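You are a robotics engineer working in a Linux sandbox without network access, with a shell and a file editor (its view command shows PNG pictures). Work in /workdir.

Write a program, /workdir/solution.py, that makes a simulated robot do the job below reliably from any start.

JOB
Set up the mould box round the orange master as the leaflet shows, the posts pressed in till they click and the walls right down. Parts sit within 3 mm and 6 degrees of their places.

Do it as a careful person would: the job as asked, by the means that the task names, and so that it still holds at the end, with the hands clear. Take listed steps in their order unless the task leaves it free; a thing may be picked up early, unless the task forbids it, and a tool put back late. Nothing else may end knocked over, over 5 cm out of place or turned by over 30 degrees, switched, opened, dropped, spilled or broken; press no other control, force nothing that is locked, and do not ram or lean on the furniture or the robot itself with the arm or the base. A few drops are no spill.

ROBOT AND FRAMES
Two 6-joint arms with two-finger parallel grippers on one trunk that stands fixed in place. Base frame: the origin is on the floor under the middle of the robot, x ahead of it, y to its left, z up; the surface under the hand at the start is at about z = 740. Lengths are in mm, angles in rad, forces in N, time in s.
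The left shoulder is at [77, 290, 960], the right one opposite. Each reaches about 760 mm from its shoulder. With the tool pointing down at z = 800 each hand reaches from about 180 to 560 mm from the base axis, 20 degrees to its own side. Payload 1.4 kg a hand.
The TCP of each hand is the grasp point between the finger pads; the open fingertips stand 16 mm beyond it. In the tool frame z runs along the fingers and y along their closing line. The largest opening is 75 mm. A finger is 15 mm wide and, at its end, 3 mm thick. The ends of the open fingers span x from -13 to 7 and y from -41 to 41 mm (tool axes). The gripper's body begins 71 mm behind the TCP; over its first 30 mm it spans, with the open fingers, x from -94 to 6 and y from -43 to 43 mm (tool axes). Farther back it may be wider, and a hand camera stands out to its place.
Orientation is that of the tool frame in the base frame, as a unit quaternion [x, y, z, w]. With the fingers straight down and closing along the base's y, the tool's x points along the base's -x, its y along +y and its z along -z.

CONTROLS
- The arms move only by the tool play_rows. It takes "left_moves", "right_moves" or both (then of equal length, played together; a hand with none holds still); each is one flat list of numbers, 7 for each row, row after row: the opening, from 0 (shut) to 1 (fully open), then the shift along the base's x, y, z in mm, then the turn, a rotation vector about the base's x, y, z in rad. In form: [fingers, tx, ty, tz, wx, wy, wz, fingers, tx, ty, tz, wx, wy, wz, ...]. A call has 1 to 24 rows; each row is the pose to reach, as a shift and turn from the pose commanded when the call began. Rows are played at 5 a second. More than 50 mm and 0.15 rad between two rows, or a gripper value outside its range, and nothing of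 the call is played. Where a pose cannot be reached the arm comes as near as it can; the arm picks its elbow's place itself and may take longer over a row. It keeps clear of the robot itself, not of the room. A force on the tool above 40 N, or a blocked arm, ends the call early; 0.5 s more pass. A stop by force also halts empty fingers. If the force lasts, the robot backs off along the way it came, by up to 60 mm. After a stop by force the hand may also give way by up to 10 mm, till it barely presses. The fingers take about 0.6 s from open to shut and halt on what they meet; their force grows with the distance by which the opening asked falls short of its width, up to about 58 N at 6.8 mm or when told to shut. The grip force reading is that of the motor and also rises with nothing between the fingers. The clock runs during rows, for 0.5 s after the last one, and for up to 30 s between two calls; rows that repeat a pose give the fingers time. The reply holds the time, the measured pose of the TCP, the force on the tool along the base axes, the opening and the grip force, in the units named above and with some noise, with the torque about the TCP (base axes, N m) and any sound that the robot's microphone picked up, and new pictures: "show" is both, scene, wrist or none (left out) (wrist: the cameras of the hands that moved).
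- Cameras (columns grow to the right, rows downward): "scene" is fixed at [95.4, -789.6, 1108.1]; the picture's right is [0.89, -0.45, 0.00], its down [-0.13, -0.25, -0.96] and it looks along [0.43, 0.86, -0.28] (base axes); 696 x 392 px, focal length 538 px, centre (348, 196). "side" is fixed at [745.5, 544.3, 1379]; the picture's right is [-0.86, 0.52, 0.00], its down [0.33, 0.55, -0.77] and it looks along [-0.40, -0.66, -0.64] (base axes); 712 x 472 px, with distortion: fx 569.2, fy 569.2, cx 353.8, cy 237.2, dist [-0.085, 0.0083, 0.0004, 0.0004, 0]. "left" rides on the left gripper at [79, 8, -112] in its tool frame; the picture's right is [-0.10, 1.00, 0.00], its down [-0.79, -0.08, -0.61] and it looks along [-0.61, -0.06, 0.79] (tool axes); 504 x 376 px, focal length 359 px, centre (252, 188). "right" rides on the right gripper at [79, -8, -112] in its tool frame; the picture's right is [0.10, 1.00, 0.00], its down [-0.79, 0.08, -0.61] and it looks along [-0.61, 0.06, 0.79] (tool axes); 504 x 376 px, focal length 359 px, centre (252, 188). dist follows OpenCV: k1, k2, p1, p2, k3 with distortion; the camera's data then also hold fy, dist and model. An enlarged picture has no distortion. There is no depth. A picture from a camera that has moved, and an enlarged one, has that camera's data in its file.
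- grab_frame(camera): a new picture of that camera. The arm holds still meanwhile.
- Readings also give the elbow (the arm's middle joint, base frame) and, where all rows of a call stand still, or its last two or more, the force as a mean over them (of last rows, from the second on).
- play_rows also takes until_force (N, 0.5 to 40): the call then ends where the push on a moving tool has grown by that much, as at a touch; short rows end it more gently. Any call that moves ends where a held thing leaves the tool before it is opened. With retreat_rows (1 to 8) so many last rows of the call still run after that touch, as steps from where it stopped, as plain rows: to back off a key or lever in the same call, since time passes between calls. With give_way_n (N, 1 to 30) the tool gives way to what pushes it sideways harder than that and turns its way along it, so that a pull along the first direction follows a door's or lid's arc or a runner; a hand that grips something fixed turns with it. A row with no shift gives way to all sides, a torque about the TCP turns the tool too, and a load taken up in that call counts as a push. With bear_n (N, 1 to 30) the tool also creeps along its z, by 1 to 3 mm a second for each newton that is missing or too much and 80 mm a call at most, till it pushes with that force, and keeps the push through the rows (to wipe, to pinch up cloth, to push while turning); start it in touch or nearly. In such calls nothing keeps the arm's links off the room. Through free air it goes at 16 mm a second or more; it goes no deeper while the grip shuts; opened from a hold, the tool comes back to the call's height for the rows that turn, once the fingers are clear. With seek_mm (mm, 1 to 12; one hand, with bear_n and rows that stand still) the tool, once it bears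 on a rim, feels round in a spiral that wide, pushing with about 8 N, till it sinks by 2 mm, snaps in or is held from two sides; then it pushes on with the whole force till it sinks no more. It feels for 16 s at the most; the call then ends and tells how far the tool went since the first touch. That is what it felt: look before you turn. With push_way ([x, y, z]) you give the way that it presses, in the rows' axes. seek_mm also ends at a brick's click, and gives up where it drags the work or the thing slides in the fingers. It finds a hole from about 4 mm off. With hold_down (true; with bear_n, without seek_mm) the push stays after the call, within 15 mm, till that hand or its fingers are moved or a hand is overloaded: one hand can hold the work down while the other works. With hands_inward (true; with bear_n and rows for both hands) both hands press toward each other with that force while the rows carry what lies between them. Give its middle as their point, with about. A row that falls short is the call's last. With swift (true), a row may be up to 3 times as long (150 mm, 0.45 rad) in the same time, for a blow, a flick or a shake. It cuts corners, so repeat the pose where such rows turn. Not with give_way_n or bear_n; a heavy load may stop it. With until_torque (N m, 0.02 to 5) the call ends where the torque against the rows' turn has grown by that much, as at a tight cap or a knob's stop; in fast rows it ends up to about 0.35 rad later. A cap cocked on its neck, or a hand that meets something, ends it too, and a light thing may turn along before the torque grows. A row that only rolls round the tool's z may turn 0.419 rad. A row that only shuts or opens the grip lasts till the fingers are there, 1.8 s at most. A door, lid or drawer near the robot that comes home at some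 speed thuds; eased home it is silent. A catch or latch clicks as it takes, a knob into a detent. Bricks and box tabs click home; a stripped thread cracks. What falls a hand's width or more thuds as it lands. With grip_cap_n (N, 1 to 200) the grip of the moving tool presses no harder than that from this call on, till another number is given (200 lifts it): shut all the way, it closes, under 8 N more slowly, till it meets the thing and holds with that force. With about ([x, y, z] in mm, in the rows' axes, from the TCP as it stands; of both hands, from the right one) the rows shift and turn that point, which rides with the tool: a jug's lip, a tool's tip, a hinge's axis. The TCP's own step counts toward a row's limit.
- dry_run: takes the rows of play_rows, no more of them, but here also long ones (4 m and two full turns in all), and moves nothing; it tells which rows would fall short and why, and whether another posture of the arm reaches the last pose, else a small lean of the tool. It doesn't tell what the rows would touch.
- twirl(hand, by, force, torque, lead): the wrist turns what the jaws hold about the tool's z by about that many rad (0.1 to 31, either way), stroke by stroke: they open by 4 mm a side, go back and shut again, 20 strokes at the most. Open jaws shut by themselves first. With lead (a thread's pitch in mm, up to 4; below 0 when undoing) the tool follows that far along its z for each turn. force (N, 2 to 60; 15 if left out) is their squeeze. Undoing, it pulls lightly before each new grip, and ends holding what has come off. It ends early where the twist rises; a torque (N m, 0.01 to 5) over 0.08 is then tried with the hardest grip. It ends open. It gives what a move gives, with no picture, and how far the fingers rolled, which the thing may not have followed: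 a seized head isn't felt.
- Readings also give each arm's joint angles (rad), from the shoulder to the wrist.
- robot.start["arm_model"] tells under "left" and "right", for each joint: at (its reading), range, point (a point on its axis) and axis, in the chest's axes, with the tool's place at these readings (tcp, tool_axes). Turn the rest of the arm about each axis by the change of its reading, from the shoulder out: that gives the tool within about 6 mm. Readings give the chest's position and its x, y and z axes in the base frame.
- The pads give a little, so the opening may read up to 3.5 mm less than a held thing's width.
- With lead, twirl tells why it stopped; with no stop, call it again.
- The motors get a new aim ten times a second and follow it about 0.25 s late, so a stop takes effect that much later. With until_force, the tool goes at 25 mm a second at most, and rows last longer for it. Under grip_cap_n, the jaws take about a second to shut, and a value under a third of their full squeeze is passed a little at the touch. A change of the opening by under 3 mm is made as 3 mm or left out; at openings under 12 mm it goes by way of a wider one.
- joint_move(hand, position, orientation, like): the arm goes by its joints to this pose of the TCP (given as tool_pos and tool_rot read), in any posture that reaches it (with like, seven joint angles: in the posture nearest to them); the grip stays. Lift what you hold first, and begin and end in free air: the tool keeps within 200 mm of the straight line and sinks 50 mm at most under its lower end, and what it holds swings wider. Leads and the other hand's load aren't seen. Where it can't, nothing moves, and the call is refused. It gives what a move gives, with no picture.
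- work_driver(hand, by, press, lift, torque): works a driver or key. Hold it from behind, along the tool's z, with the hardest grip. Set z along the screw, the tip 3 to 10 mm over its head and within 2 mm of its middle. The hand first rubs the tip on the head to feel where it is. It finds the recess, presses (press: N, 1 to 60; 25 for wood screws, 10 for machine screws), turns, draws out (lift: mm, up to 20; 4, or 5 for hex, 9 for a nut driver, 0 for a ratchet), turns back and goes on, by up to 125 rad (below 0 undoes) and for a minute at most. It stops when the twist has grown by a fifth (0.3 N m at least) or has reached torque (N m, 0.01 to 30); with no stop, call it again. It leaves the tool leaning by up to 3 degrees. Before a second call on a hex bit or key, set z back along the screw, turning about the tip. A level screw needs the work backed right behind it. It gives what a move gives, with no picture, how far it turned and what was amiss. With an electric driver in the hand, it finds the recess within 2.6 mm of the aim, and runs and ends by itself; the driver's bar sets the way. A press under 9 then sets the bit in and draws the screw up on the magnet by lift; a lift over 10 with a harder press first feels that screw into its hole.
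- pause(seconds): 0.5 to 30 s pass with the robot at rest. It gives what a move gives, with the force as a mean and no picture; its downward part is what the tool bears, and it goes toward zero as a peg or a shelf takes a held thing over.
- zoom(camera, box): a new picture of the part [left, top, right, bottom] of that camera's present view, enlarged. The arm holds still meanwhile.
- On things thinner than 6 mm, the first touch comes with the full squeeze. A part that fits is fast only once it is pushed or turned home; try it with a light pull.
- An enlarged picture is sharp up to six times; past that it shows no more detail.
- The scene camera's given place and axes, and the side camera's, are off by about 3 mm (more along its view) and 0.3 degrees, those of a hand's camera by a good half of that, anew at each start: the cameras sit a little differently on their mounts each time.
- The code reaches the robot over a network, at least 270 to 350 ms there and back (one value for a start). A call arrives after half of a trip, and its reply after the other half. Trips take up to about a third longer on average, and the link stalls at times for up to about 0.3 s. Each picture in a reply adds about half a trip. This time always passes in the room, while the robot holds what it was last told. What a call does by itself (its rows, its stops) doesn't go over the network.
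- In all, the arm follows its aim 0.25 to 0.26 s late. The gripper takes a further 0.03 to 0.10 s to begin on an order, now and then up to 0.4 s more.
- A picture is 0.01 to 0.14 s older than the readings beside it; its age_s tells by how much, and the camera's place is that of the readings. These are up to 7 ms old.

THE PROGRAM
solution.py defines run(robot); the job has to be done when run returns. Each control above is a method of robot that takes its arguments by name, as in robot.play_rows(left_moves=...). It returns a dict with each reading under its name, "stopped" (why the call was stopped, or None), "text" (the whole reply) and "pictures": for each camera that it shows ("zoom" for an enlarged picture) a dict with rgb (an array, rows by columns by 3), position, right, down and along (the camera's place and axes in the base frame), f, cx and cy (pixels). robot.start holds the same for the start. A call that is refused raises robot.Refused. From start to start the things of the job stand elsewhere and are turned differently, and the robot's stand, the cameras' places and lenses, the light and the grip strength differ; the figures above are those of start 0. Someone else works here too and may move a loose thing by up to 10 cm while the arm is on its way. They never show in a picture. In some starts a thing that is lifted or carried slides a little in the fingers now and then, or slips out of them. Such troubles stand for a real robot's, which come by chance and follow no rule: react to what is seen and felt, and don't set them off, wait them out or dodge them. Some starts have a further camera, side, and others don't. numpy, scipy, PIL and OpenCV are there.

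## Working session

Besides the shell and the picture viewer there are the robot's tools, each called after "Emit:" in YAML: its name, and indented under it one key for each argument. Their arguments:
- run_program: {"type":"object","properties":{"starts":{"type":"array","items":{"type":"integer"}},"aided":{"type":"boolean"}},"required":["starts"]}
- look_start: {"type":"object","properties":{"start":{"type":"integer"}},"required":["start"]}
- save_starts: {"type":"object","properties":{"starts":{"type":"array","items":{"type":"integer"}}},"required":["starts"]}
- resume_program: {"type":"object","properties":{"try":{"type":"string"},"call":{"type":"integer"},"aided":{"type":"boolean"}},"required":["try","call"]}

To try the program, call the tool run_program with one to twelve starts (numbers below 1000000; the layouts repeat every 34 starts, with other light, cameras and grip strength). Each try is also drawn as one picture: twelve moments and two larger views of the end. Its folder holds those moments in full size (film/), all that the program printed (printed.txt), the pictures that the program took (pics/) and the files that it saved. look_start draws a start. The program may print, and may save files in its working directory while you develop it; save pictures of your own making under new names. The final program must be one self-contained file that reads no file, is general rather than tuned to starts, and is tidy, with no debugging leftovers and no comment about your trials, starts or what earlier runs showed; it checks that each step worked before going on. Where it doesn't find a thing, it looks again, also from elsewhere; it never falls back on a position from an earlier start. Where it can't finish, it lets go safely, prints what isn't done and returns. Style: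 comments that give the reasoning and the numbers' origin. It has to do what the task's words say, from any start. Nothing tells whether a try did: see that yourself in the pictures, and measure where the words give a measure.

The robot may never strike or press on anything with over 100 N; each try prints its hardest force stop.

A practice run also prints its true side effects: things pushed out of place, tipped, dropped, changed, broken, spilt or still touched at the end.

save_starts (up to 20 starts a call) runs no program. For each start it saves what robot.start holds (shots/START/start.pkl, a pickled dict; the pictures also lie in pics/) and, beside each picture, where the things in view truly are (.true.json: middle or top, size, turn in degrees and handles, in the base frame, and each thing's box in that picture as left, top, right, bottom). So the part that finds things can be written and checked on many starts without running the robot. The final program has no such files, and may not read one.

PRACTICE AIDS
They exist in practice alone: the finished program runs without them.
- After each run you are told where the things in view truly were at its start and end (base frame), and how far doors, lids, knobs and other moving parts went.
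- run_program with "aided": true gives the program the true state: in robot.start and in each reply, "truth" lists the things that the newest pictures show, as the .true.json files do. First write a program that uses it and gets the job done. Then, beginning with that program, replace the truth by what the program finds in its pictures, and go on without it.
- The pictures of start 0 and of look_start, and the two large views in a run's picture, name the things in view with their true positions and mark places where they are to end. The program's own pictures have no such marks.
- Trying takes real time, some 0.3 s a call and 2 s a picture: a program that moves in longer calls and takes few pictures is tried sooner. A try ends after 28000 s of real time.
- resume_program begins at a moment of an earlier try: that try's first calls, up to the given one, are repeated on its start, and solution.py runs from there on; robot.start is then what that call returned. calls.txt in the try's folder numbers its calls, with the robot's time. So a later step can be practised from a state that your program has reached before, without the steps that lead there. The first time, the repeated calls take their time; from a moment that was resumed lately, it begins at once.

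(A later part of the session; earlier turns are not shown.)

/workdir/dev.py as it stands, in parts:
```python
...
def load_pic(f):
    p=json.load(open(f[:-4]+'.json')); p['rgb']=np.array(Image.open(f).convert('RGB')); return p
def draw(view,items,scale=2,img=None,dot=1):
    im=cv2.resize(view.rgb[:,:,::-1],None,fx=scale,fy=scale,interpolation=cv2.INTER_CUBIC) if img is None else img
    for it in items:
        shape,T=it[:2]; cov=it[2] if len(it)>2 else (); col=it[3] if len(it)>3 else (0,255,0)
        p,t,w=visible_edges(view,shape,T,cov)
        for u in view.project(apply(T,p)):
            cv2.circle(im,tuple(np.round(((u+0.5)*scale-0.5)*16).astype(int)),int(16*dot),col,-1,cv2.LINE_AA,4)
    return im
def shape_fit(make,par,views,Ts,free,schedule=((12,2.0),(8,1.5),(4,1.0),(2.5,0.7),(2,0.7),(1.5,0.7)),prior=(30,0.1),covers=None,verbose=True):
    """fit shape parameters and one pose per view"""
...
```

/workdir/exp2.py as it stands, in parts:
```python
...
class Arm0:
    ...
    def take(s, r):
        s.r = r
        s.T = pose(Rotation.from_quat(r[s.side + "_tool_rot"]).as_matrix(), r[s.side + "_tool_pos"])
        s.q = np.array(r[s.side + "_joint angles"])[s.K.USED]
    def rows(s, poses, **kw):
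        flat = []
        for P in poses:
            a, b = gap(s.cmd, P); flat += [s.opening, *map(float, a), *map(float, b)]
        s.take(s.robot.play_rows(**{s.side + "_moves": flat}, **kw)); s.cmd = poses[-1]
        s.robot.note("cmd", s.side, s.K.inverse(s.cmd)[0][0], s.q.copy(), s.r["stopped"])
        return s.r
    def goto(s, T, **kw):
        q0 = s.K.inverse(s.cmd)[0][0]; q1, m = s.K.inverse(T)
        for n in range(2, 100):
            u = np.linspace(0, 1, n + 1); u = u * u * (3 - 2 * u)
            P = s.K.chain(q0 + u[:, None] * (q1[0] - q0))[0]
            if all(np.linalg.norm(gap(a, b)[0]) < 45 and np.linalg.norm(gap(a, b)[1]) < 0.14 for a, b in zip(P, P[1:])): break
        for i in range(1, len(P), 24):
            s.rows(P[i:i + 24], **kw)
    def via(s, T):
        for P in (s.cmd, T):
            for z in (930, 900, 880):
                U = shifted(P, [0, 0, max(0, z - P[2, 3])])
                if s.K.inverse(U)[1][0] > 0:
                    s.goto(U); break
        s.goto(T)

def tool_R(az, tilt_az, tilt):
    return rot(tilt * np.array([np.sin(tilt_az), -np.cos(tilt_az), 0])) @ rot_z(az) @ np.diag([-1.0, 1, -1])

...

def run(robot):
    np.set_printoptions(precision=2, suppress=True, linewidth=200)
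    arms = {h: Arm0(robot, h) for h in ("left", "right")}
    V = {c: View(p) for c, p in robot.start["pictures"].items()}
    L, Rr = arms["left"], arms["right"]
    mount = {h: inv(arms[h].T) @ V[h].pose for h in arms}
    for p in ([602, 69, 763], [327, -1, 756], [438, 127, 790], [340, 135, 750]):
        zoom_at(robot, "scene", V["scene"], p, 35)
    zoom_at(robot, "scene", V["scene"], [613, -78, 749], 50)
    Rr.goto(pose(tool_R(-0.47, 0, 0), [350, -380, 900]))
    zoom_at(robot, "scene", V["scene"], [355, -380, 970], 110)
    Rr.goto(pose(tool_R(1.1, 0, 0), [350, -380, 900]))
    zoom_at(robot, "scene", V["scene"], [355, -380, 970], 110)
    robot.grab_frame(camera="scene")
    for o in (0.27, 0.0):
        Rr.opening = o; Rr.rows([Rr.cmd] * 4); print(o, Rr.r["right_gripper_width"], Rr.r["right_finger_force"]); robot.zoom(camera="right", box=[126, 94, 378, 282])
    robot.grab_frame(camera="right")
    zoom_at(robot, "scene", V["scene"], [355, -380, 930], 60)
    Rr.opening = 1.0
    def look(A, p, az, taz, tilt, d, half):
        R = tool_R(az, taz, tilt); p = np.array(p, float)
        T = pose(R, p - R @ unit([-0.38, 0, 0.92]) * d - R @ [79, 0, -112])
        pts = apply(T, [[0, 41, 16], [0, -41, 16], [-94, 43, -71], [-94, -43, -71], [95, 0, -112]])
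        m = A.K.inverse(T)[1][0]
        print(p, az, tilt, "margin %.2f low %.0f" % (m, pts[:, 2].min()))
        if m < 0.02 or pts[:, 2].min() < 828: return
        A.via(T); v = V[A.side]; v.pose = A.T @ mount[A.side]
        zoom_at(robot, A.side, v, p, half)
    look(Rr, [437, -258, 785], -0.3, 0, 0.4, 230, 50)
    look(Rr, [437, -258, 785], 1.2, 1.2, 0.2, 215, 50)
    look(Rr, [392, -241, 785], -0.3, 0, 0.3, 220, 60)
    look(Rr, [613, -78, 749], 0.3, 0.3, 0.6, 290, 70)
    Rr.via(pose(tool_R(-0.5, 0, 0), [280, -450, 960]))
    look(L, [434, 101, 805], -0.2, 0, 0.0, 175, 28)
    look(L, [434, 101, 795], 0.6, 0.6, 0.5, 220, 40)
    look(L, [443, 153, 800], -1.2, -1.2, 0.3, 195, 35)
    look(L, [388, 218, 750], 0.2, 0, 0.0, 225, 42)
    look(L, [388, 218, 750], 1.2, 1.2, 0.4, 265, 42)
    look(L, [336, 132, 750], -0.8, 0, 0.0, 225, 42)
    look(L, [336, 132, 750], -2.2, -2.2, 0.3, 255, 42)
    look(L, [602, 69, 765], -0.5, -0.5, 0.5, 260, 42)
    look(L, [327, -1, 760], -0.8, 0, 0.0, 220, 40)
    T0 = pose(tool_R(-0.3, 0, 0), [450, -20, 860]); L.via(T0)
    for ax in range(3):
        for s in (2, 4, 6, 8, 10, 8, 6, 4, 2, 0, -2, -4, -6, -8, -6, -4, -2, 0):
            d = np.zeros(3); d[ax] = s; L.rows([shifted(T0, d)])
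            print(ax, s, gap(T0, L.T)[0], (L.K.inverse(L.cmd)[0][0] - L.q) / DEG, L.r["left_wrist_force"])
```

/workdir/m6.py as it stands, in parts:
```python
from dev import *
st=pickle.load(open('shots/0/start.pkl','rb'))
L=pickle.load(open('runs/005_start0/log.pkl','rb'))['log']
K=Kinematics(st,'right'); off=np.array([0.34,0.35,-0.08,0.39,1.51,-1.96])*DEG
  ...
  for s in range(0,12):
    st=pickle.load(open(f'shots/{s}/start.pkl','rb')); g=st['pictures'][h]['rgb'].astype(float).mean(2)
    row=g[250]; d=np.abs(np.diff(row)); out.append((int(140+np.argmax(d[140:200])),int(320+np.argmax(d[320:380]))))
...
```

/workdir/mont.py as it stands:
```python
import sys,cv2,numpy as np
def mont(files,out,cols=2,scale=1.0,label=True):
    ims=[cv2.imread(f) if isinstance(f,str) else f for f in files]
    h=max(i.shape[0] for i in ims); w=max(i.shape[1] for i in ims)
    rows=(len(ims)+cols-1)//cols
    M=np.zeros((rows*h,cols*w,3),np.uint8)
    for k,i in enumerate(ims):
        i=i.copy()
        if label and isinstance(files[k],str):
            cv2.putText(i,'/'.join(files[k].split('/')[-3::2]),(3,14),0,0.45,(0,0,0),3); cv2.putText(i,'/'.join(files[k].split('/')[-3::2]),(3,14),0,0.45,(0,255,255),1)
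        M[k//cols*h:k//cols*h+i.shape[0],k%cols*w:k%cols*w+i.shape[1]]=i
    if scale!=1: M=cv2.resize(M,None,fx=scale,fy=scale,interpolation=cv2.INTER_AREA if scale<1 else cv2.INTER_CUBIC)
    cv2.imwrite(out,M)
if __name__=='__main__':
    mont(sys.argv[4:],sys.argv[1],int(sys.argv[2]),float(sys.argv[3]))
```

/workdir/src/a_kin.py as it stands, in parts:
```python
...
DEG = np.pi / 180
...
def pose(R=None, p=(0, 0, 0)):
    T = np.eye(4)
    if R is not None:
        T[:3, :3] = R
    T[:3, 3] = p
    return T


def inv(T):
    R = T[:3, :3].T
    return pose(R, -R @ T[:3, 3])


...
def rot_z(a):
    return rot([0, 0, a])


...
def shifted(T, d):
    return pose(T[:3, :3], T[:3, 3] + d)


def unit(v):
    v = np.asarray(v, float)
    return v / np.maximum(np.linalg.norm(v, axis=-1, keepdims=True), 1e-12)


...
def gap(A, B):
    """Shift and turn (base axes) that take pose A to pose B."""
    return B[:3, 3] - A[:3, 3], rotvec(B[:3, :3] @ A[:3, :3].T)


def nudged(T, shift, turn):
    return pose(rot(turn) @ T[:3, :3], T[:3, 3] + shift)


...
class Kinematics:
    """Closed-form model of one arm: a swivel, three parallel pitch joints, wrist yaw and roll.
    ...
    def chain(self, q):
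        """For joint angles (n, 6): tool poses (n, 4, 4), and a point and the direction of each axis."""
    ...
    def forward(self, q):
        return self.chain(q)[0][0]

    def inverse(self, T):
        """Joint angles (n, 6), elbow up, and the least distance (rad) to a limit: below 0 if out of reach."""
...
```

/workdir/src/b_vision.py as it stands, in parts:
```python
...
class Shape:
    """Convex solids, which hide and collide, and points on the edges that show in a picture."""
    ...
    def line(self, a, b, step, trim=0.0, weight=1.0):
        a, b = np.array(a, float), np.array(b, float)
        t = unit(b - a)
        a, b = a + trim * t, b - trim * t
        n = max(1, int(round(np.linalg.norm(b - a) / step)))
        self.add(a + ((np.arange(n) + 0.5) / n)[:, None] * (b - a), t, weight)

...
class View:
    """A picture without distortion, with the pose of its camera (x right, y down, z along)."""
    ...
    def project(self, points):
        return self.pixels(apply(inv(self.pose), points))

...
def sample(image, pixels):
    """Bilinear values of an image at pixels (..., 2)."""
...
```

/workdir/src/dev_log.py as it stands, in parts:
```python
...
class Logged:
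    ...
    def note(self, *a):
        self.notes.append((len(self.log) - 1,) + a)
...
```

View /workdir/pics/a.png

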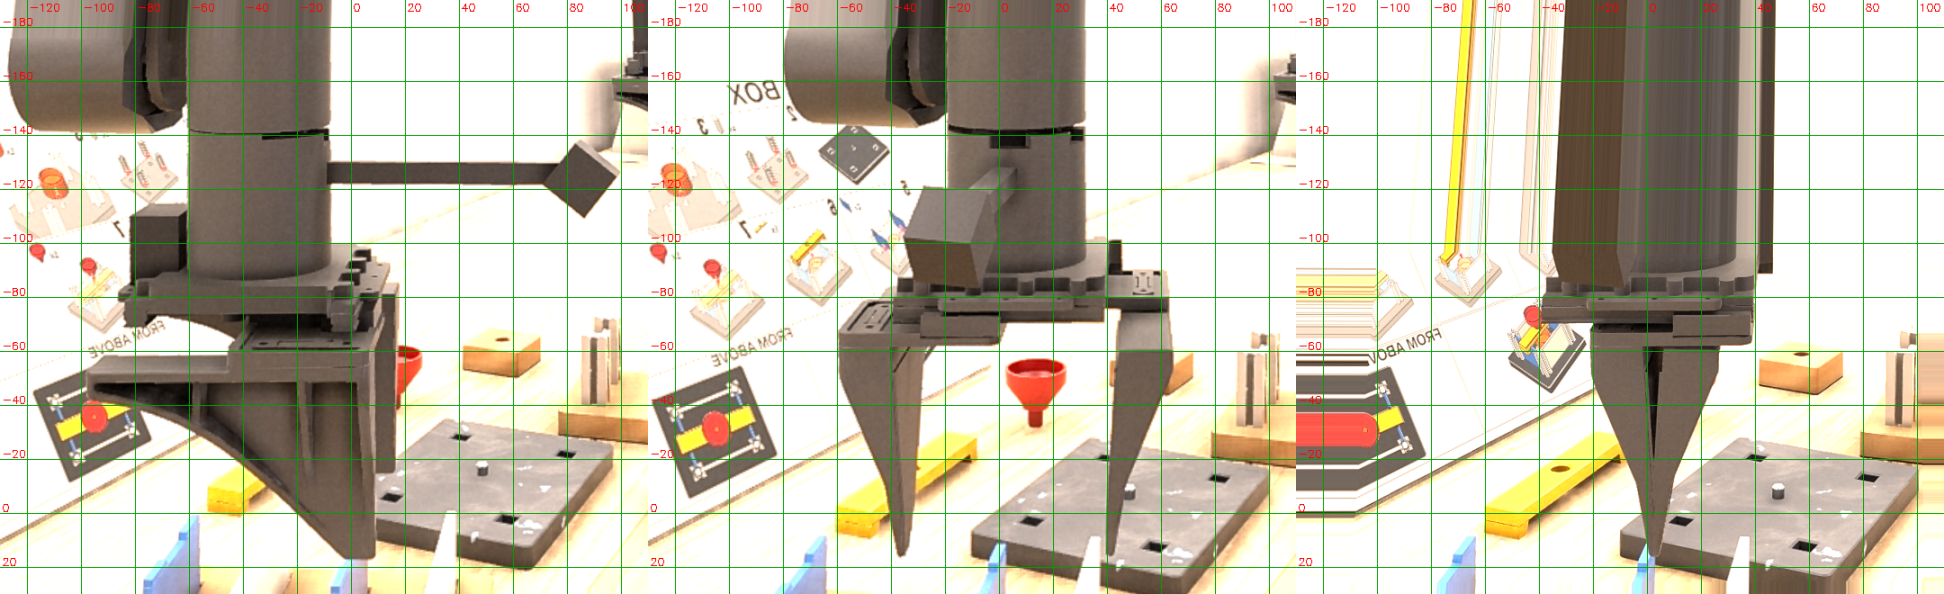

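```bash
cd /workdir; cat > m7.py <<'E'
from dev import *
st=pickle.load(open('shots/0/start.pkl','rb'))
D=pickle.load(open('runs/005_start0/log.pkl','rb')); L=D['log']
for h in ('left','right'):
    K=Kinematics(st,h); X=[];Y=[]
    for i,_,s,c,q,stp in D['notes'][:47]:
        if s!=h: continue
        r=L[i][2]; T,P,A=[a[0] for a in K.chain(q)]
        F=np.array(r[h+'_wrist_force']);M=np.array(r[h+'_wrist_torque'])
        Y.append([(np.cross((T[:3,3]-P[j])/1000,F)+M)@A[j] for j in range(6)]); X.append(c-q)
    X=np.array(X);Y=np.array(Y)
    for j in range(6):
        k=np.polyfit(X[:,j],Y[:,j],1); print(h,j,k,np.std(Y[:,j]-np.polyval(k,X[:,j])).round(3),np.std(Y[:,j]).round(3))
ims=[]
for s in (0,2,6,12,17,32):
    st=pickle.load(open(f'shots/{s}/start.pkl','rb')); v=View(st['pictures']['side'])
    for z in (740,):
        x=np.arange(900,-100,-2.0); y=np.arange(600,-600,-2.0)
        G=np.stack(np.broadcast_arrays(x[:,None],y[None,:],float(z)),-1)
        im=sample(v.rgb[:,:,::-1].copy(),v.project(G)).copy()
        for a in range(0,900,100): cv2.line(im,(0,(900-a)//2),(600,(900-a)//2),(0,160,0),1); cv2.putText(im,str(a),(2,(900-a)//2-2),0,0.4,(0,0,255),1)
        for a in range(-400,600,200): cv2.line(im,((600-a)//2,0),((600-a)//2,500),(0,160,0),1); cv2.putText(im,str(a),((600-a)//2,12),0,0.4,(0,0,255),1)
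        ims.append(im)
mont(ims,'pics/a.png',3)
def hit(s,c,u,z=None,x=None):
    v=View(pickle.load(open(f'shots/{s}/start.pkl','rb'))['pictures'][c]); return v
def tri(obs):
    A=np.zeros((3,3));b=np.zeros(3)
    for s,u in obs:
        v=hit(s,'scene',u); d=unit(v.pose[:3,:3]@np.r_[(np.array(u)/0.9-v.centre)/v.f,1]); M=np.eye(3)-np.outer(d,d); A+=M;b+=M@v.pose[:3,3]
    return np.linalg.solve(A,b)
print('platform front-left top corner',tri([(4,(363,604-353)),(5,(944-626,648-353)),(9,(1594-1253,968-706))]))
print('platform front-right top corner',tri([(3,(1527-1253,305)),(6,(1535-1253,629-353))]))
E
timeout 100 python3 m7.py
```

```text
left 0 [-24.08  -0.02] 0.165 0.179
left 1 [-11.55   0.07] 0.593 0.612
left 2 [-58.38   0.02] 0.614 0.968
left 3 [29.06  0.08] 0.659 0.713
left 4 [ 4.98 -0.01] 0.082 0.085
left 5 [-0.78  0.01] 0.053 0.053
right 0 [-49.59  -0.06] 0.163 0.234
right 1 [-15.95  -0.06] 0.425 0.462
right 2 [-45.01   0.05] 0.448 0.714
right 3 [2.41 0.04] 0.466 0.467
right 4 [16.93  0.01] 0.076 0.098
right 5 [-5.58 -0.02] 0.053 0.059
platform front-left top corner [149.94 451.63 883.05]
platform front-right top corner [ 170.56 -410.71  843.32]
```

View /workdir/pics/a.png

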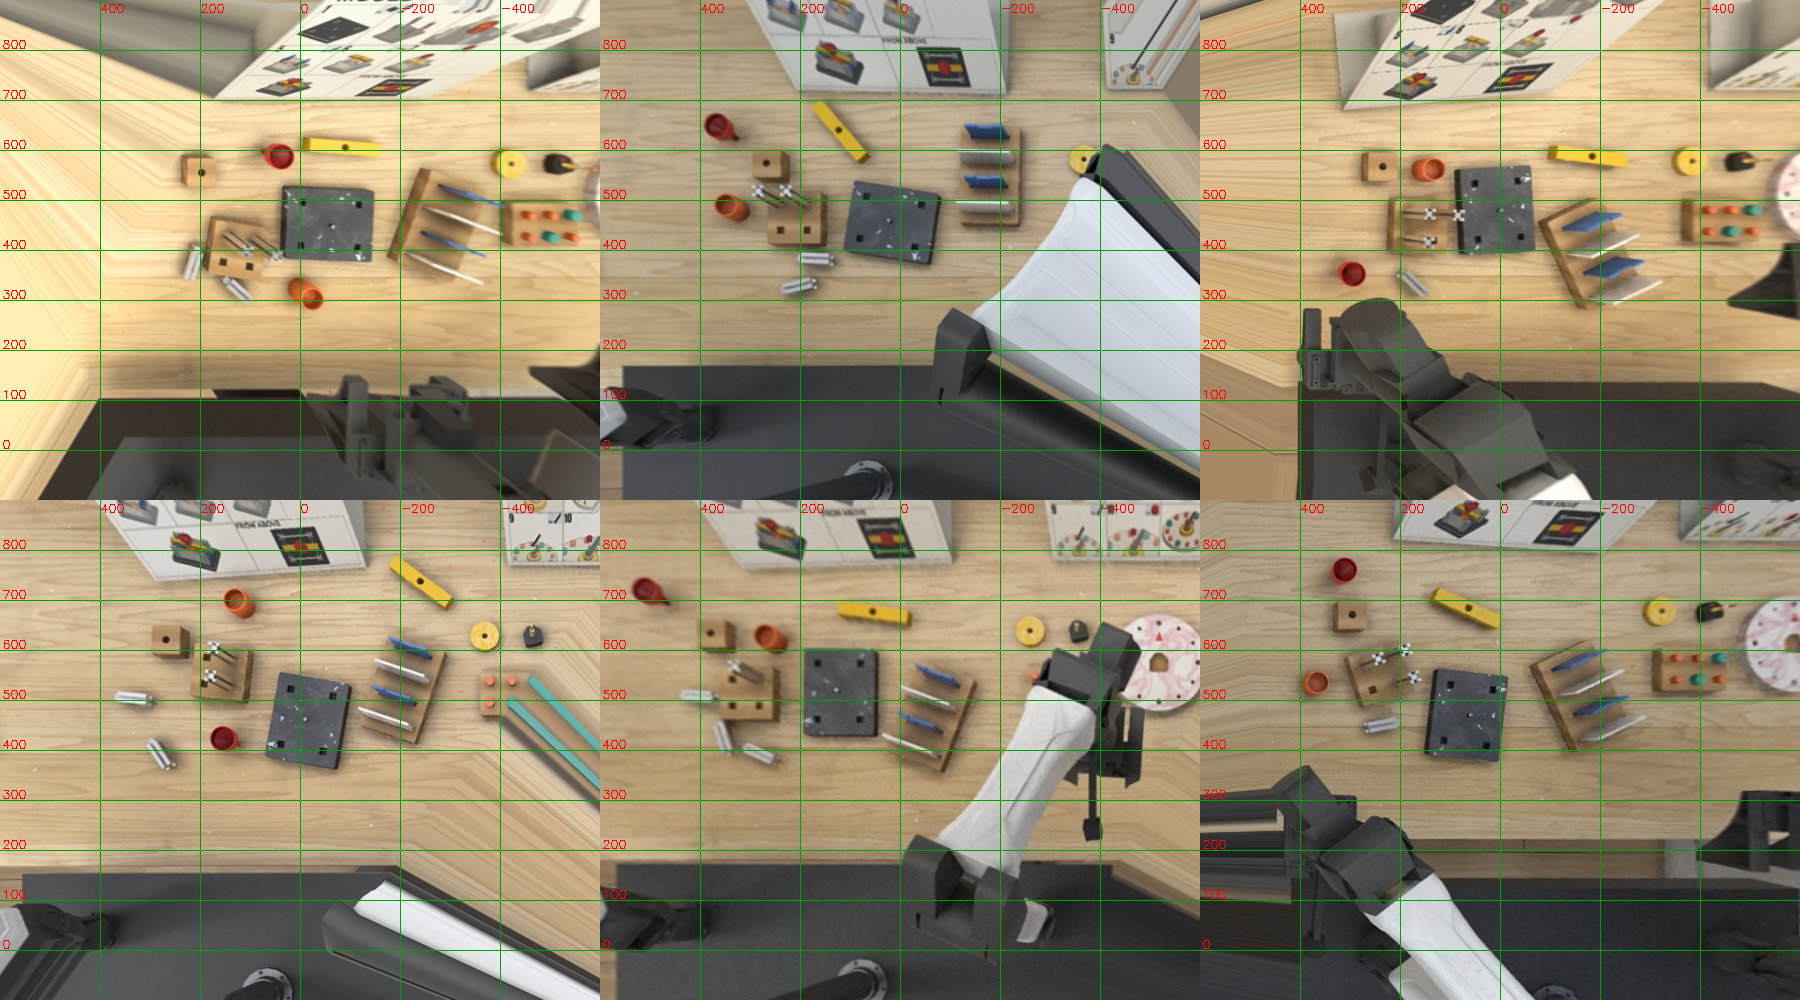

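```bash
cd /workdir; python3 - <<'E'
s=open('exp2.py').read()
s=s[:s.index('def run(robot)')]
s+='''
def run(robot):
    np.set_printoptions(precision=2, suppress=True, linewidth=200)
    L, Rr = Arm0(robot, "left"), Arm0(robot, "right")
    off = np.array([0.19, 1.07, -0.54, 0.56, 1.55, -0.99]) * DEG
    def rd(T): return L.K.forward(L.K.inverse(T)[0][0] - off)
    def settle(T, n=3):
        for _ in range(n):
            a, b = gap(L.T, T); L.rows([nudged(L.cmd, a, b)])
    def show(tag):
        r = L.r; print(tag, "p", L.K.forward(L.q + off)[:3, 3], "lag", (L.K.inverse(L.cmd)[0][0] - L.q) / DEG, "F", r["left_wrist_force"], r["left_wrist_torque"], r["left_gripper_width"], r["left_finger_force"], r["stopped"], r.get("sound"))
    Rr.goto(pose(tool_R(-0.47, 0, 0), [280, -450, 960]))
    L.opening = 0.0
    for R, p in ((tool_R(-0.3, 0, 0), [300, 300, 757]), (tool_R(0.0, 0.0, 0.75), [480, 300, 752]), (tool_R(1.2, 1.57, 0.6), [330, 340, 754])):
        T = rd(pose(R, p)); L.via(shifted(T, [0, 0, 25])); L.goto(shifted(T, [0, 0, 5])); settle(shifted(T, [0, 0, 5]), 2)
        for k in range(14):
            L.rows([shifted(L.cmd, [0, 0, -4])] * 2); show(k); robot.note("press", L.K.inverse(L.cmd)[0][0], L.q.copy(), L.r["left_wrist_force"])
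            if np.linalg.norm(L.r["left_wrist_force"]) > 27 or L.r["stopped"]: break
        L.goto(shifted(T, [0, 0, 30]))
    L.opening = 0.55
    G = pose(tool_R(-10 * DEG, 0, 0), [432, 101, 806])
    L.via(rd(shifted(G, [0, 0, 45]))); L.goto(rd(G)); settle(rd(G)); robot.grab_frame(camera="left")
    L.opening = 0.0; L.rows([L.cmd]); show("grip")
    L.goto(rd(shifted(G, [0, 0, 20]))); L.goto(rd(shifted(G, [0, 0, 60]))); show("up"); robot.zoom(camera="left", box=[168, 90, 336, 215])
    S = pose(rot_z(-92 * DEG), [461, -51, 756]) @ pose(None, [-55, -42, 0])
    H = pose(tool_R(-2 * DEG, 0, 0), S[:3, 3] + [-2, 0, 46 + 13])
    L.goto(rd(shifted(H, [0, 0, 50]))); L.goto(rd(H)); settle(rd(H)); robot.zoom(camera="left", box=[168, 60, 336, 185]); robot.zoom(camera="scene", box=[260, 200, 380, 270])
    for k in range(12):
        L.rows([shifted(L.cmd, [0, 0, -4])] * 2); show(k)
        if "click" in L.r["text"]: print(L.r["text"], L.r.keys()); break
        if np.linalg.norm(L.r["left_wrist_force"]) > 27 or L.r["stopped"]: break
    robot.zoom(camera="left", box=[168, 60, 336, 185]); robot.zoom(camera="scene", box=[260, 200, 380, 270])
    r = robot.play_rows(left_moves=[0, 0, 0, 0, 0, 0, 0] * 8, bear_n=25, seek_mm=4, push_way=[0, 0, -1]); print(r["text"]); L.take(r); show("seek")
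    robot.zoom(camera="left", box=[168, 60, 336, 185]); robot.zoom(camera="scene", box=[260, 200, 380, 270])
    L.rows([L.cmd] * 2); show("after")
'''
open('exp3.py','w').write(s)
E
cat src/a_kin.py src/b_vision.py exp3.py src/dev_log.py > solution.py
```

```text
(no output)
```

Emit:
run_program:
  starts: [0]

```text
start 0: the program ran to its end; ended at 127 s after 82 calls; force stops 0; side effects: mould post is still touched; picture: runs/006_start0/film.png
truly, at the start (base frame, mm): mould base plate middle [461.0, -51.0, 752.0], turned -92.0 degrees; fluted master model middle [327.0, -1.0, 756.0], turned 113.0 degrees; long white wall middle [392.0, -241.0, 774.0], turned -111.0 degrees; notched blue wall middle [437.0, -258.0, 774.0], turned -111.0 degrees; long white wall middle [482.0, -275.0, 774.0], turned -111.0 degrees; notched blue wall middle [527.0, -292.0, 774.0], turned -111.0 degrees; yellow bridge bar middle [613.0, -78.0, 749.0], turned -94.0 degrees; red pouring funnel middle [602.0, 69.0, 763.0], turned 129.0 degrees; slotted corner post middle [388.0, 218.0, 750.0], turned -18.0 degrees; slotted corner post middle [336.0, 132.0, 750.0], turned 48.0 degrees; slotted corner post middle [443.0, 153.0, 783.0], turned -100.0 degrees; slotted corner post middle [434.0, 101.0, 783.0], turned -100.0 degrees; post holder middle [413.0, 131.0, 750.0], turned -100.0 degrees; wall holder middle [459.0, -266.0, 750.0], turned -111.0 degrees; small orange stud middle [441.0, -428.0, 760.0], turned -90.0 degrees; funnel holder middle [566.0, 205.0, 752.0], turned -90.0 degrees
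truly, at the end (base frame, mm): mould base plate middle [461.0, -51.0, 752.0], turned -92.0 degrees; fluted master model middle [327.0, -1.0, 756.0], turned 113.0 degrees; long white wall middle [392.0, -241.0, 774.0], turned -111.0 degrees; notched blue wall middle [437.0, -258.0, 774.0], turned -111.0 degrees; long white wall middle [482.0, -275.0, 774.0], turned -111.0 degrees; notched blue wall middle [527.0, -292.0, 774.0], turned -111.0 degrees; yellow bridge bar middle [613.0, -78.0, 749.0], turned -94.0 degrees; red pouring funnel middle [602.0, 69.0, 763.0], turned 129.0 degrees; slotted corner post middle [388.0, 218.0, 750.0], turned -18.0 degrees; slotted corner post middle [336.0, 132.0, 750.0], turned 48.0 degrees; slotted corner post middle [443.0, 152.0, 783.0], turned -100.0 degrees; slotted corner post middle [428.0, 1.0, 789.0], turned -92.0 degrees; post holder middle [413.0, 131.0, 750.0], turned -100.0 degrees; funnel holder middle [566.0, 205.0, 752.0], turned -90.0 degrees; large teal stud middle [441.0, -470.0, 760.0], turned -90.0 degrees; small orange stud middle [441.0, -428.0, 760.0], turned -90.0 degrees
F [2.0, -0.8, 2.3] [0.0, 0.03, 0.03] 19.2 58.0 None None
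3 p [424.14   1.   808.72] lag [ 0.06  0.98  0.95 -1.14 -0.02 -0.28] F [2.3, -1.5, 4.0] [0.03, 0.03, -0.01] 19.2 58.2 None None
4 p [424.14   1.   808.72] lag [ 0.06  1.22  1.41 -1.84 -0.02 -0.28] F [4.0, -2.9, 5.6] [0.07, 0.05, 0.01] 19.2 57.7 None None
5 p [423.9    1.18 807.81] lag [ 0.06  1.36  1.84 -2.52 -0.02 -0.28] F [4.7, -2.8, 7.0] [0.09, 0.0, 0.02] 19.2 57.9 None None
6 p [423.65   1.36 807.35] lag [ 0.06  1.63  2.13 -3.14 -0.02 -0.28] F [2.4, -1.5, 8.4] [0.07, 0.05, 0.04] 19.2 57.6 None None
7 p [423.65   1.36 807.35] lag [ 0.06  1.91  2.51 -3.8  -0.02 -0.28] F [4.0, -1.7, 10.5] [0.08, 0.02, 0.08] 19.2 58.3 None None
8 p [423.94   0.94 807.31] lag [ 0.06  2.2   2.87 -4.34  0.04 -0.28] F [4.3, -1.7, 11.0] [0.14, 0.07, 0.02] 19.2 58.0 None None
9 p [423.65   1.15 806.59] lag [ 0.06  2.51  3.03 -4.86  0.04 -0.28] F [4.7, -2.9, 12.7] [0.12, 0.06, 0.06] 19.2 58.3 None None
10 p [423.51   1.37 806.38] lag [ 0.17  3.4   2.19 -4.57  0.38 -0.05] F [2.7, -0.9, 13.1] [0.12, 0.07, 0.02] 19.2 57.8 None None
11 p [423.51   1.37 806.38] lag [ 0.17  3.73  2.48 -5.19  0.38 -0.05] F [0.5, 0.2, 14.1] [0.15, 0.02, 0.04] 19.2 57.9 None None
time: 124.6
left_tool_pos: [424.1, -3.0, 814.0]
left_tool_rot: [0.01, 1.0, -0.029, 0.008]
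left_wrist_force: [2.6, -1.4, 10.0]
left_mean force: [-0.17, 0.9, 9.82]
left_wrist_torque: [0.09, 0.0, -0.01]
left_gripper_width: 19.2
left_finger_force: 58.5
left_joint angles: [0.628, 1.045, 0.0, 0.916, 1.134, 1.532, 0.609]
left_elbow: [261.1, 154.1, 1092.0]
right_tool_pos: [278.3, -451.0, 959.3]
right_tool_rot: [0.232, 0.973, -0.001, -0.003]
right_wrist_force: [0.8, 0.1, -0.2]
right_mean force: [0.58, -0.32, 0.0]
right_wrist_torque: [0.03, -0.01, -0.02]
right_gripper_width: 75.0
right_finger_force: 0.0
right_joint angles: [-0.583, 0.148, 0.0, 1.749, 1.25, 1.576, -0.113]
right_elbow: [109.1, -331.9, 1221.0]
left joints allow a turn about the tool's z of: [2.793, -1.396]
the left tool went since the first touch: [0.2, 0.2, 0.0]
chest position: [0.1, -0.1, 959.9]
chest axes: [[1.0, 0.0, 0.0001], [0.0, 1.0, 0.0], [-0.0001, 0.0, 1.0]]
seek p [423.72   1.26 807.29] lag [ 0.29  4.07  2.02 -4.79  0.78  0.35] F [2.6, -1.4, 10.0] [0.09, 0.0, -0.01] 19.2 58.5 None None
after p [423.72   1.26 807.29] lag [ 0.29  4.07  2.02 -4.79  0.78  0.35] F [2.0, -1.0, 9.4] [0.12, 0.04, 0.01] 19.2 58.1 None None
cpu 0 s, wall 39 s, 82 calls {'play_rows': [74, 36.1], 'grab_frame': [1, 0.3], 'zoom': [7, 3.2]}
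```

```bash
cd /workdir; d=$(ls -d runs/*_start0 | tail -1); cat $d/printed.txt | grep -v -e '^right' -e '^chest' -e elbow | cut -c1-220; python3 mont.py pics/a.png 3 0.9 $(ls $d/pics/*.png | tail -n +5)
```

```text
0 p [299.33 299.96 756.73] lag [-0.01  0.76 -0.2   0.25 -0.48 -0.23] F [1.0, 0.5, 1.6] [0.03, 0.04, 0.01] 0.0 41.8 None None
1 p [300.29 299.87 752.99] lag [-0.01  0.76 -0.06  0.23 -0.48 -0.29] F [0.7, 0.1, 1.8] [0.06, 0.01, 0.03] 0.0 40.8 None None
2 p [300.37 299.91 752.54] lag [-0.01  1.52  0.01 -0.54 -0.48 -0.23] F [-0.2, 0.1, 6.2] [-0.02, 0.03, 0.04] 0.0 41.4 None None
3 p [300.84 299.6  752.46] lag [-0.07  2.34  0.12 -1.36 -0.48 -0.29] F [-0.6, 0.0, 9.6] [0.0, 0.02, -0.02] 0.0 41.0 None None
4 p [300.42 299.62 752.02] lag [-0.07  3.06  0.21 -2.28 -0.48 -0.29] F [-1.6, 0.2, 14.0] [0.05, 0.1, 0.0] 0.0 41.1 None None
5 p [300.01 299.64 751.58] lag [-0.07  3.79  0.29 -3.2  -0.48 -0.29] F [-1.5, -0.2, 17.7] [0.04, 0.04, 0.0] 0.0 41.1 None None
6 p [300.2  300.4  751.06] lag [ 0.11  4.12  0.92 -4.69 -0.48 -0.23] F [-1.7, -1.5, 22.0] [0.05, 0.05, -0.01] 0.0 41.2 None None
7 p [300.99 299.88 751.14] lag [-0.01  4.58  1.6  -6.22 -0.48 -0.23] F [-2.4, 0.1, 26.6] [0.07, 0.05, -0.01] 0.0 40.7 None None
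8 p [300.15 299.92 750.18] lag [-0.01  5.16  1.69 -7.18 -0.48 -0.23] F [-1.8, -0.6, 30.8] [0.0, -0.03, 0.05] 0.0 40.9 None None
0 p [477.91 299.91 751.34] lag [-0.19  0.72  0.19 -0.92  0.13  0.26] F [0.0, -0.1, 1.2] [0.01, 0.02, -0.03] 0.0 41.1 None None
1 p [477.9  299.57 750.53] lag [-0.25  1.42  0.17 -1.6   0.07  0.15] F [-4.2, 0.4, 7.7] [0.0, 0.1, -0.05] 0.0 40.8 None None
2 p [478.31 299.99 750.8 ] lag [-0.19  2.3   0.14 -2.34  0.07  0.15] F [-6.5, 0.7, 11.2] [0.02, 0.12, 0.0] 0.0 41.6 None None
3 p [477.89 299.99 749.46] lag [-0.19  2.96  0.09 -3.06  0.07  0.15] F [-9.6, 1.0, 15.8] [0.05, 0.16, 0.0] 0.0 41.1 None None
4 p [478.3  299.99 749.72] lag [-0.19  3.85  0.03 -3.77  0.07  0.15] F [-12.9, 0.1, 20.1] [0.02, 0.2, -0.02] 0.0 41.1 None None
5 p [478.71 299.99 749.72] lag [-0.19  4.69 -0.05 -4.42  0.07  0.15] F [-15.6, -0.7, 25.6] [0.05, 0.3, 0.01] 0.0 41.6 None None
0 p [328.82 340.19 754.29] lag [-0.15  0.65  0.07 -0.53  0.48 -0.29] F [-0.2, 1.2, 1.6] [-0.03, 0.02, -0.02] 0.0 41.9 None None
1 p [329.11 340.17 753.73] lag [-0.15  1.34  0.17 -1.26  0.48 -0.29] F [-1.3, -1.0, 5.1] [-0.03, -0.01, 0.01] 0.0 41.1 None None
2 p [328.77 341.07 753.62] lag [-0.03  2.09  0.26 -2.16  0.36 -0.17] F [-2.8, -1.4, 8.3] [-0.09, 0.01, 0.06] 0.0 41.1 None None
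3 p [329.13 341.08 753.21] lag [-0.38  2.51  0.62 -3.23 -0.21 -0.06] F [-3.4, -2.8, 12.6] [-0.07, -0.02, 0.07] 0.0 41.1 None None
4 p [328.81 340.91 752.64] lag [-0.66  3.11  0.68 -4.06 -0.61  0.  ] F [-4.1, -3.5, 16.5] [-0.04, -0.01, 0.03] 0.0 41.0 None None
5 p [329.32 340.91 752.64] lag [-0.84  3.77  0.89 -4.99 -0.9   0.23] F [-4.8, -3.6, 21.2] [-0.04, -0.04, 0.07] 0.0 41.1 None None
6 p [328.97 341.4  752.36] lag [-0.95  4.39  1.03 -5.98 -1.24  0.4 ] F [-3.4, -6.2, 22.8] [-0.03, 0.03, 0.09] 0.0 40.9 None None
7 p [329.28 340.6  751.84] lag [-1.47  4.84  1.27 -6.96 -1.81  0.52] F [-4.0, -7.1, 28.0] [-0.07, 0.0, 0.08] 0.0 41.1 None None
grip p [431.57 102.01 803.63] lag [ 0.02  0.4   0.48 -0.43 -0.12 -0.04] F [0.1, -0.1, 0.6] [0.0, 0.03, -0.01] 19.2 57.9 None None
up p [426.51 103.5  856.86] lag [-0.04 -0.53 -1.43  0.45  0.04  0.25] F [-2.1, 0.7, -0.8] [-0.05, -0.02, -0.03] 19.2 58.6 None None
0 p [421.36   3.05 812.99] lag [ 0.06  0.75 -0.48 -0.17 -0.02 -0.28] F [-2.2, 1.7, -0.6] [0.01, 0.01, 0.05] 19.2 58.1 None None
1 p [420.71   3.53 809.83] lag [ 0.06  0.54  0.07 -0.85 -0.02 -0.28] F [-3.2, 2.7, 0.0] [0.01, 0.02, 0.01] 19.2 57.7 None None
2 p [423.76   1.28 808.78] lag [ 0.06  0.75  0.47 -0.54 -0.02 -0.28] F [2.0, -0.8, 2.3] [0.0, 0.03, 0.03] 19.2 58.0 None None
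3 p [424.14   1.   808.72] lag [ 0.06  0.98  0.95 -1.14 -0.02 -0.28] F [2.3, -1.5, 4.0] [0.03, 0.03, -0.01] 19.2 58.2 None None
4 p [424.14   1.   808.72] lag [ 0.06  1.22  1.41 -1.84 -0.02 -0.28] F [4.0, -2.9, 5.6] [0.07, 0.05, 0.01] 19.2 57.7 None None
5 p [423.9    1.18 807.81] lag [ 0.06  1.36  1.84 -2.52 -0.02 -0.28] F [4.7, -2.8, 7.0] [0.09, 0.0, 0.02] 19.2 57.9 None None
6 p [423.65   1.36 807.35] lag [ 0.06  1.63  2.13 -3.14 -0.02 -0.28] F [2.4, -1.5, 8.4] [0.07, 0.05, 0.04] 19.2 57.6 None None
7 p [423.65   1.36 807.35] lag [ 0.06  1.91  2.51 -3.8  -0.02 -0.28] F [4.0, -1.7, 10.5] [0.08, 0.02, 0.08] 19.2 58.3 None None
8 p [423.94   0.94 807.31] lag [ 0.06  2.2   2.87 -4.34  0.04 -0.28] F [4.3, -1.7, 11.0] [0.14, 0.07, 0.02] 19.2 58.0 None None
9 p [423.65   1.15 806.59] lag [ 0.06  2.51  3.03 -4.86  0.04 -0.28] F [4.7, -2.9, 12.7] [0.12, 0.06, 0.06] 19.2 58.3 None None
10 p [423.51   1.37 806.38] lag [ 0.17  3.4   2.19 -4.57  0.38 -0.05] F [2.7, -0.9, 13.1] [0.12, 0.07, 0.02] 19.2 57.8 None None
11 p [423.51   1.37 806.38] lag [ 0.17  3.73  2.48 -5.19  0.38 -0.05] F [0.5, 0.2, 14.1] [0.15, 0.02, 0.04] 19.2 57.9 None None
time: 124.6
left_tool_pos: [424.1, -3.0, 814.0]
left_tool_rot: [0.01, 1.0, -0.029, 0.008]
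left_wrist_force: [2.6, -1.4, 10.0]
left_mean force: [-0.17, 0.9, 9.82]
left_wrist_torque: [0.09, 0.0, -0.01]
left_gripper_width: 19.2
left_finger_force: 58.5
left_joint angles: [0.628, 1.045, 0.0, 0.916, 1.134, 1.532, 0.609]
left joints allow a turn about the tool's z of: [2.793, -1.396]
the left tool went since the first touch: [0.2, 0.2, 0.0]
seek p [423.72   1.26 807.29] lag [ 0.29  4.07  2.02 -4.79  0.78  0.35] F [2.6, -1.4, 10.0] [0.09, 0.0, -0.01] 19.2 58.5 None None
after p [423.72   1.26 807.29] lag [ 0.29  4.07  2.02 -4.79  0.78  0.35] F [2.0, -1.0, 9.4] [0.12, 0.04, 0.01] 19.2 58.1 None None
cpu 0 s, wall 39 s, 82 calls {'play_rows': [74, 36.1], 'grab_frame': [1, 0.3], 'zoom': [7, 3.2]}
```

View /workdir/pics/a.png

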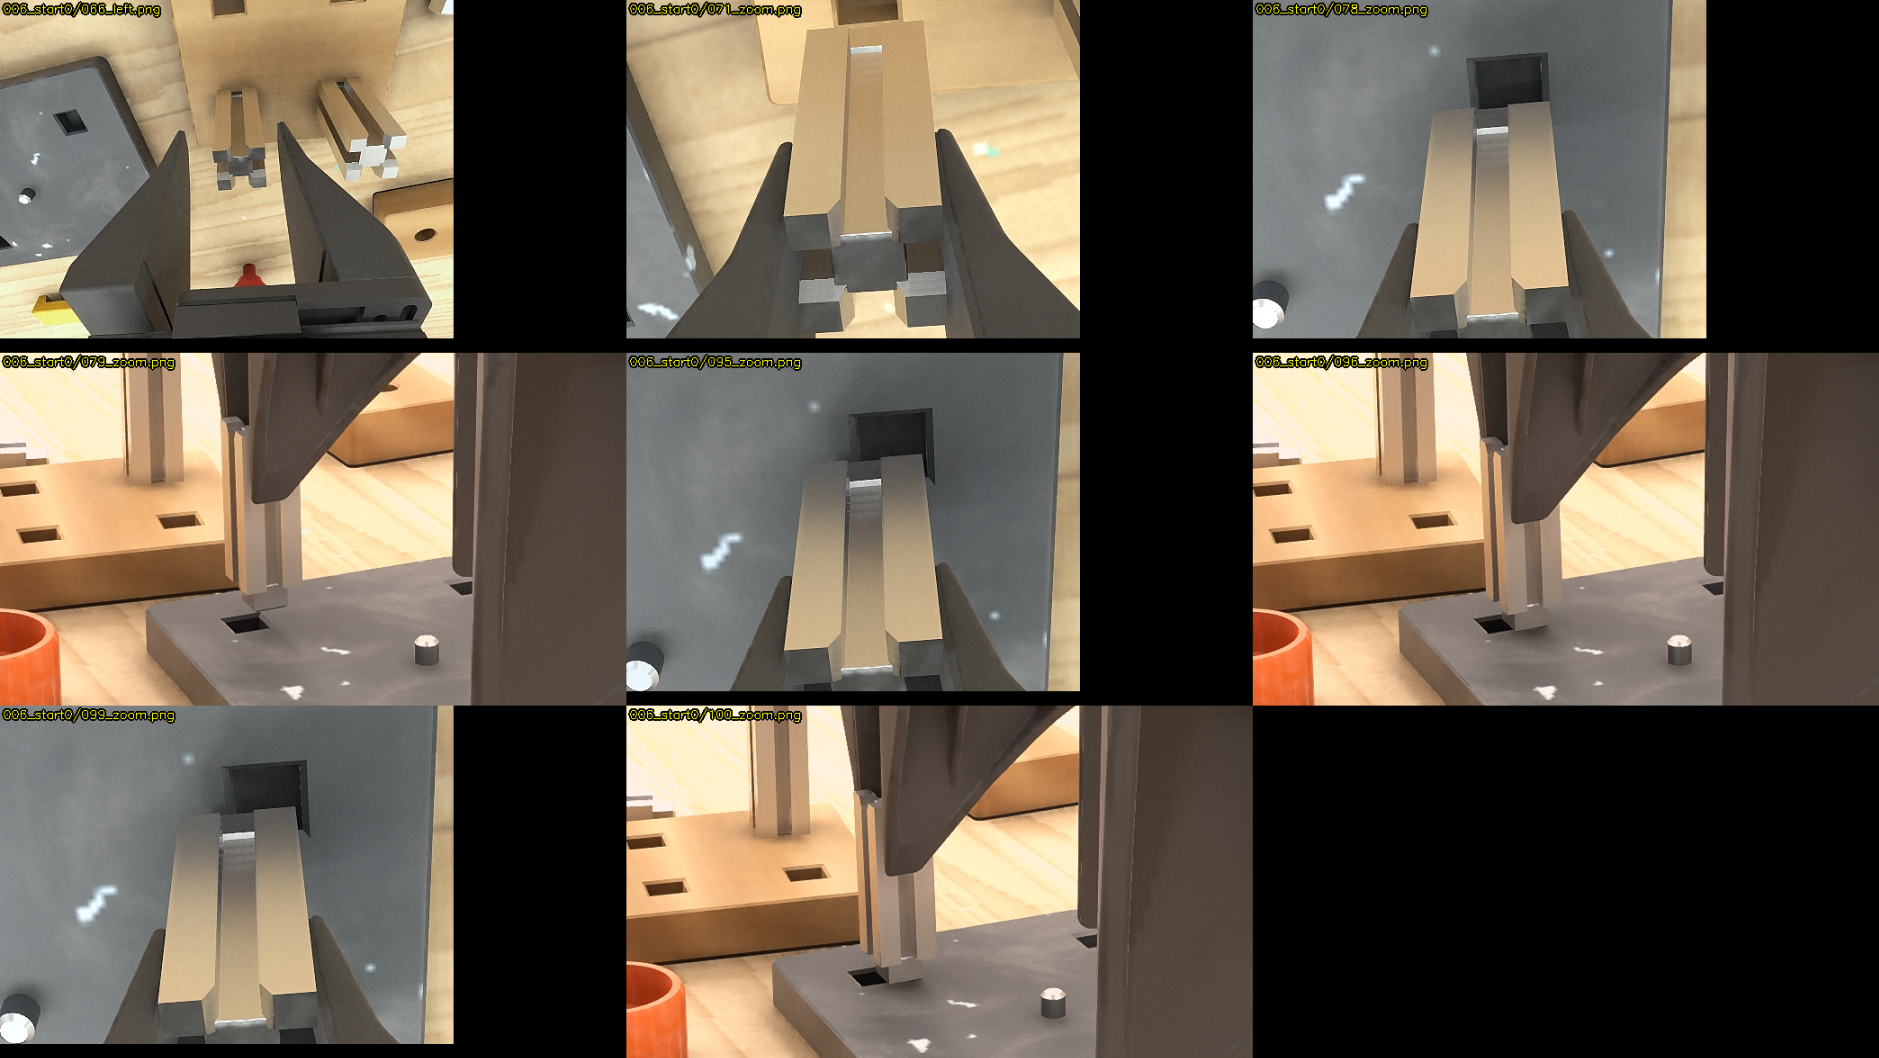

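```bash
cd /workdir; cat > m8.py <<'E'
from dev import *
D=pickle.load(open('runs/006_start0/log.pkl','rb')); st=pickle.load(open('shots/0/start.pkl','rb')); K=Kinematics(st,'left')
X=[];Y=[]
for n in D['notes']:
    if n[1]=='press':
        c,q,F=n[2:]; T,P,A=[a[0] for a in K.chain(q)]
        Y.append([np.cross((T[:3,3]-P[j])/1000,-np.array(F))@A[j] for j in range(6)]); X.append(c-q)
X=np.array(X);Y=np.array(Y); print('kp',(X*Y).sum(0)/(X*X).sum(0))
def finger(width):
  def make(y1=2.7,y2=7,y3=22,x4=-5.5,x5=-42,zt=16,x6=-60):
    S=Shape()
    for s in (-1,1):
        m=np.array([1,s,1.]); o=np.array([0,s*width/2,0])
        P=lambda *p: np.array(p)*m+o
        S.line(P(6.5,y1,14),P(6.5,y2,-5),1.5,1); S.line(P(6.5,y2,-5),P(6.5,y3,-50),2.3,2)
        if width>15: S.line(P(x4,0,14),P(x5,1.3,-22),2.4,2); S.line(P(5,0,zt),P(-3,0,zt),1.1,.5)
    return S
  return make
views=[];Ts=[]
for s in range(34):
    st=pickle.load(open(f'shots/{s}/start.pkl','rb'))
    for h in ('left','right'):
        views.append(View(st['pictures'][h])); Ts.append(pose(Rotation.from_quat(st[h+'_tool_rot']).as_matrix(),st[h+'_tool_pos']))
par=dict(y1=2.7,y2=7,y3=22,x4=-5.5,x5=-42,zt=16)
par,T2,sup=shape_fit(finger(75),par,views,Ts,list(par),schedule=((16,2),(10,1.5),(6,1.2),(4,1),(2.5,.7),(2,.7)),prior=(2,0.003),verbose=False)
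print(par,sup)
d=np.array([(inv(a)@b)[:3,3] for a,b in zip(Ts,T2)]); print('left',d[0::2].mean(0),d[0::2].std(0),'right',d[1::2].mean(0),d[1::2].std(0),d[:2])
c=np.array([(inv(b)@v.pose)[:3,3] for v,b in zip(views,T2)]); print('true mount',c[0::2].mean(0),c[0::2].std(0),c[1::2].mean(0),c[1::2].std(0))
ims=[draw(views[i],[(finger(75)(**par),T2[i])],1.0,dot=0.8) for i in (0,1)]
st=pickle.load(open('shots/0/start.pkl','rb'))
for f,i,w in (('005_start0/pics/013_zoom',1,20.7),('005_start0/pics/015_zoom',1,0),('006_start0/pics/066_left',0,41.3),('006_start0/pics/071_zoom',0,19.2)):
    v=View(load_pic('runs/'+f+'.png')); ims.append(draw(v,[(finger(w)(**par),v.pose@inv(views[i].pose)@T2[i])],1.0,dot=0.8))
mont(ims,'pics/a.png',3,1.2)
E
timeout 300 python3 m8.py
```

```text
kp [66.5  68.25 74.43 11.92 13.79 13.16]
{'y1': np.float64(4.233379288047736), 'y2': np.float64(7.496905841221297), 'y3': np.float64(26.27559574340917), 'x4': np.float64(-11.39795450792185), 'x5': np.float64(-40.59098912085064), 'zt': np.float64(20.628534306523136)} [0.91 0.83 0.84 0.9  0.91 0.91 0.87 0.89 0.9  0.93 0.9  0.85 0.91 0.9  0.86 0.8  0.92 0.9  0.88 0.92 0.87 0.9  0.84 0.86 0.93 0.89 0.85 0.9  0.88 0.88 0.92 0.92 0.88 0.87 0.91 0.9  0.89
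 0.93 0.91 0.91 0.93 0.9  0.91 0.87 0.82 0.9  0.9  0.91 0.9  0.81 0.92 0.93 0.92 0.91 0.91 0.91 0.88 0.87 0.9  0.92 0.9  0.92 0.9  0.82 0.9  0.86 0.86 0.92]
left [-1.22  0.22 -5.68] [1.75 1.1  1.89] right [-1.2  -0.21 -5.49] [1.61 0.94 1.48] [[ 0.5   0.91 -8.73]
 [-0.79  0.25 -5.27]]
true mount [  80.15    7.72 -106.94] [1.59 1.05 1.92] [  80.06   -7.75 -106.77] [1.43 1.02 1.42]
```

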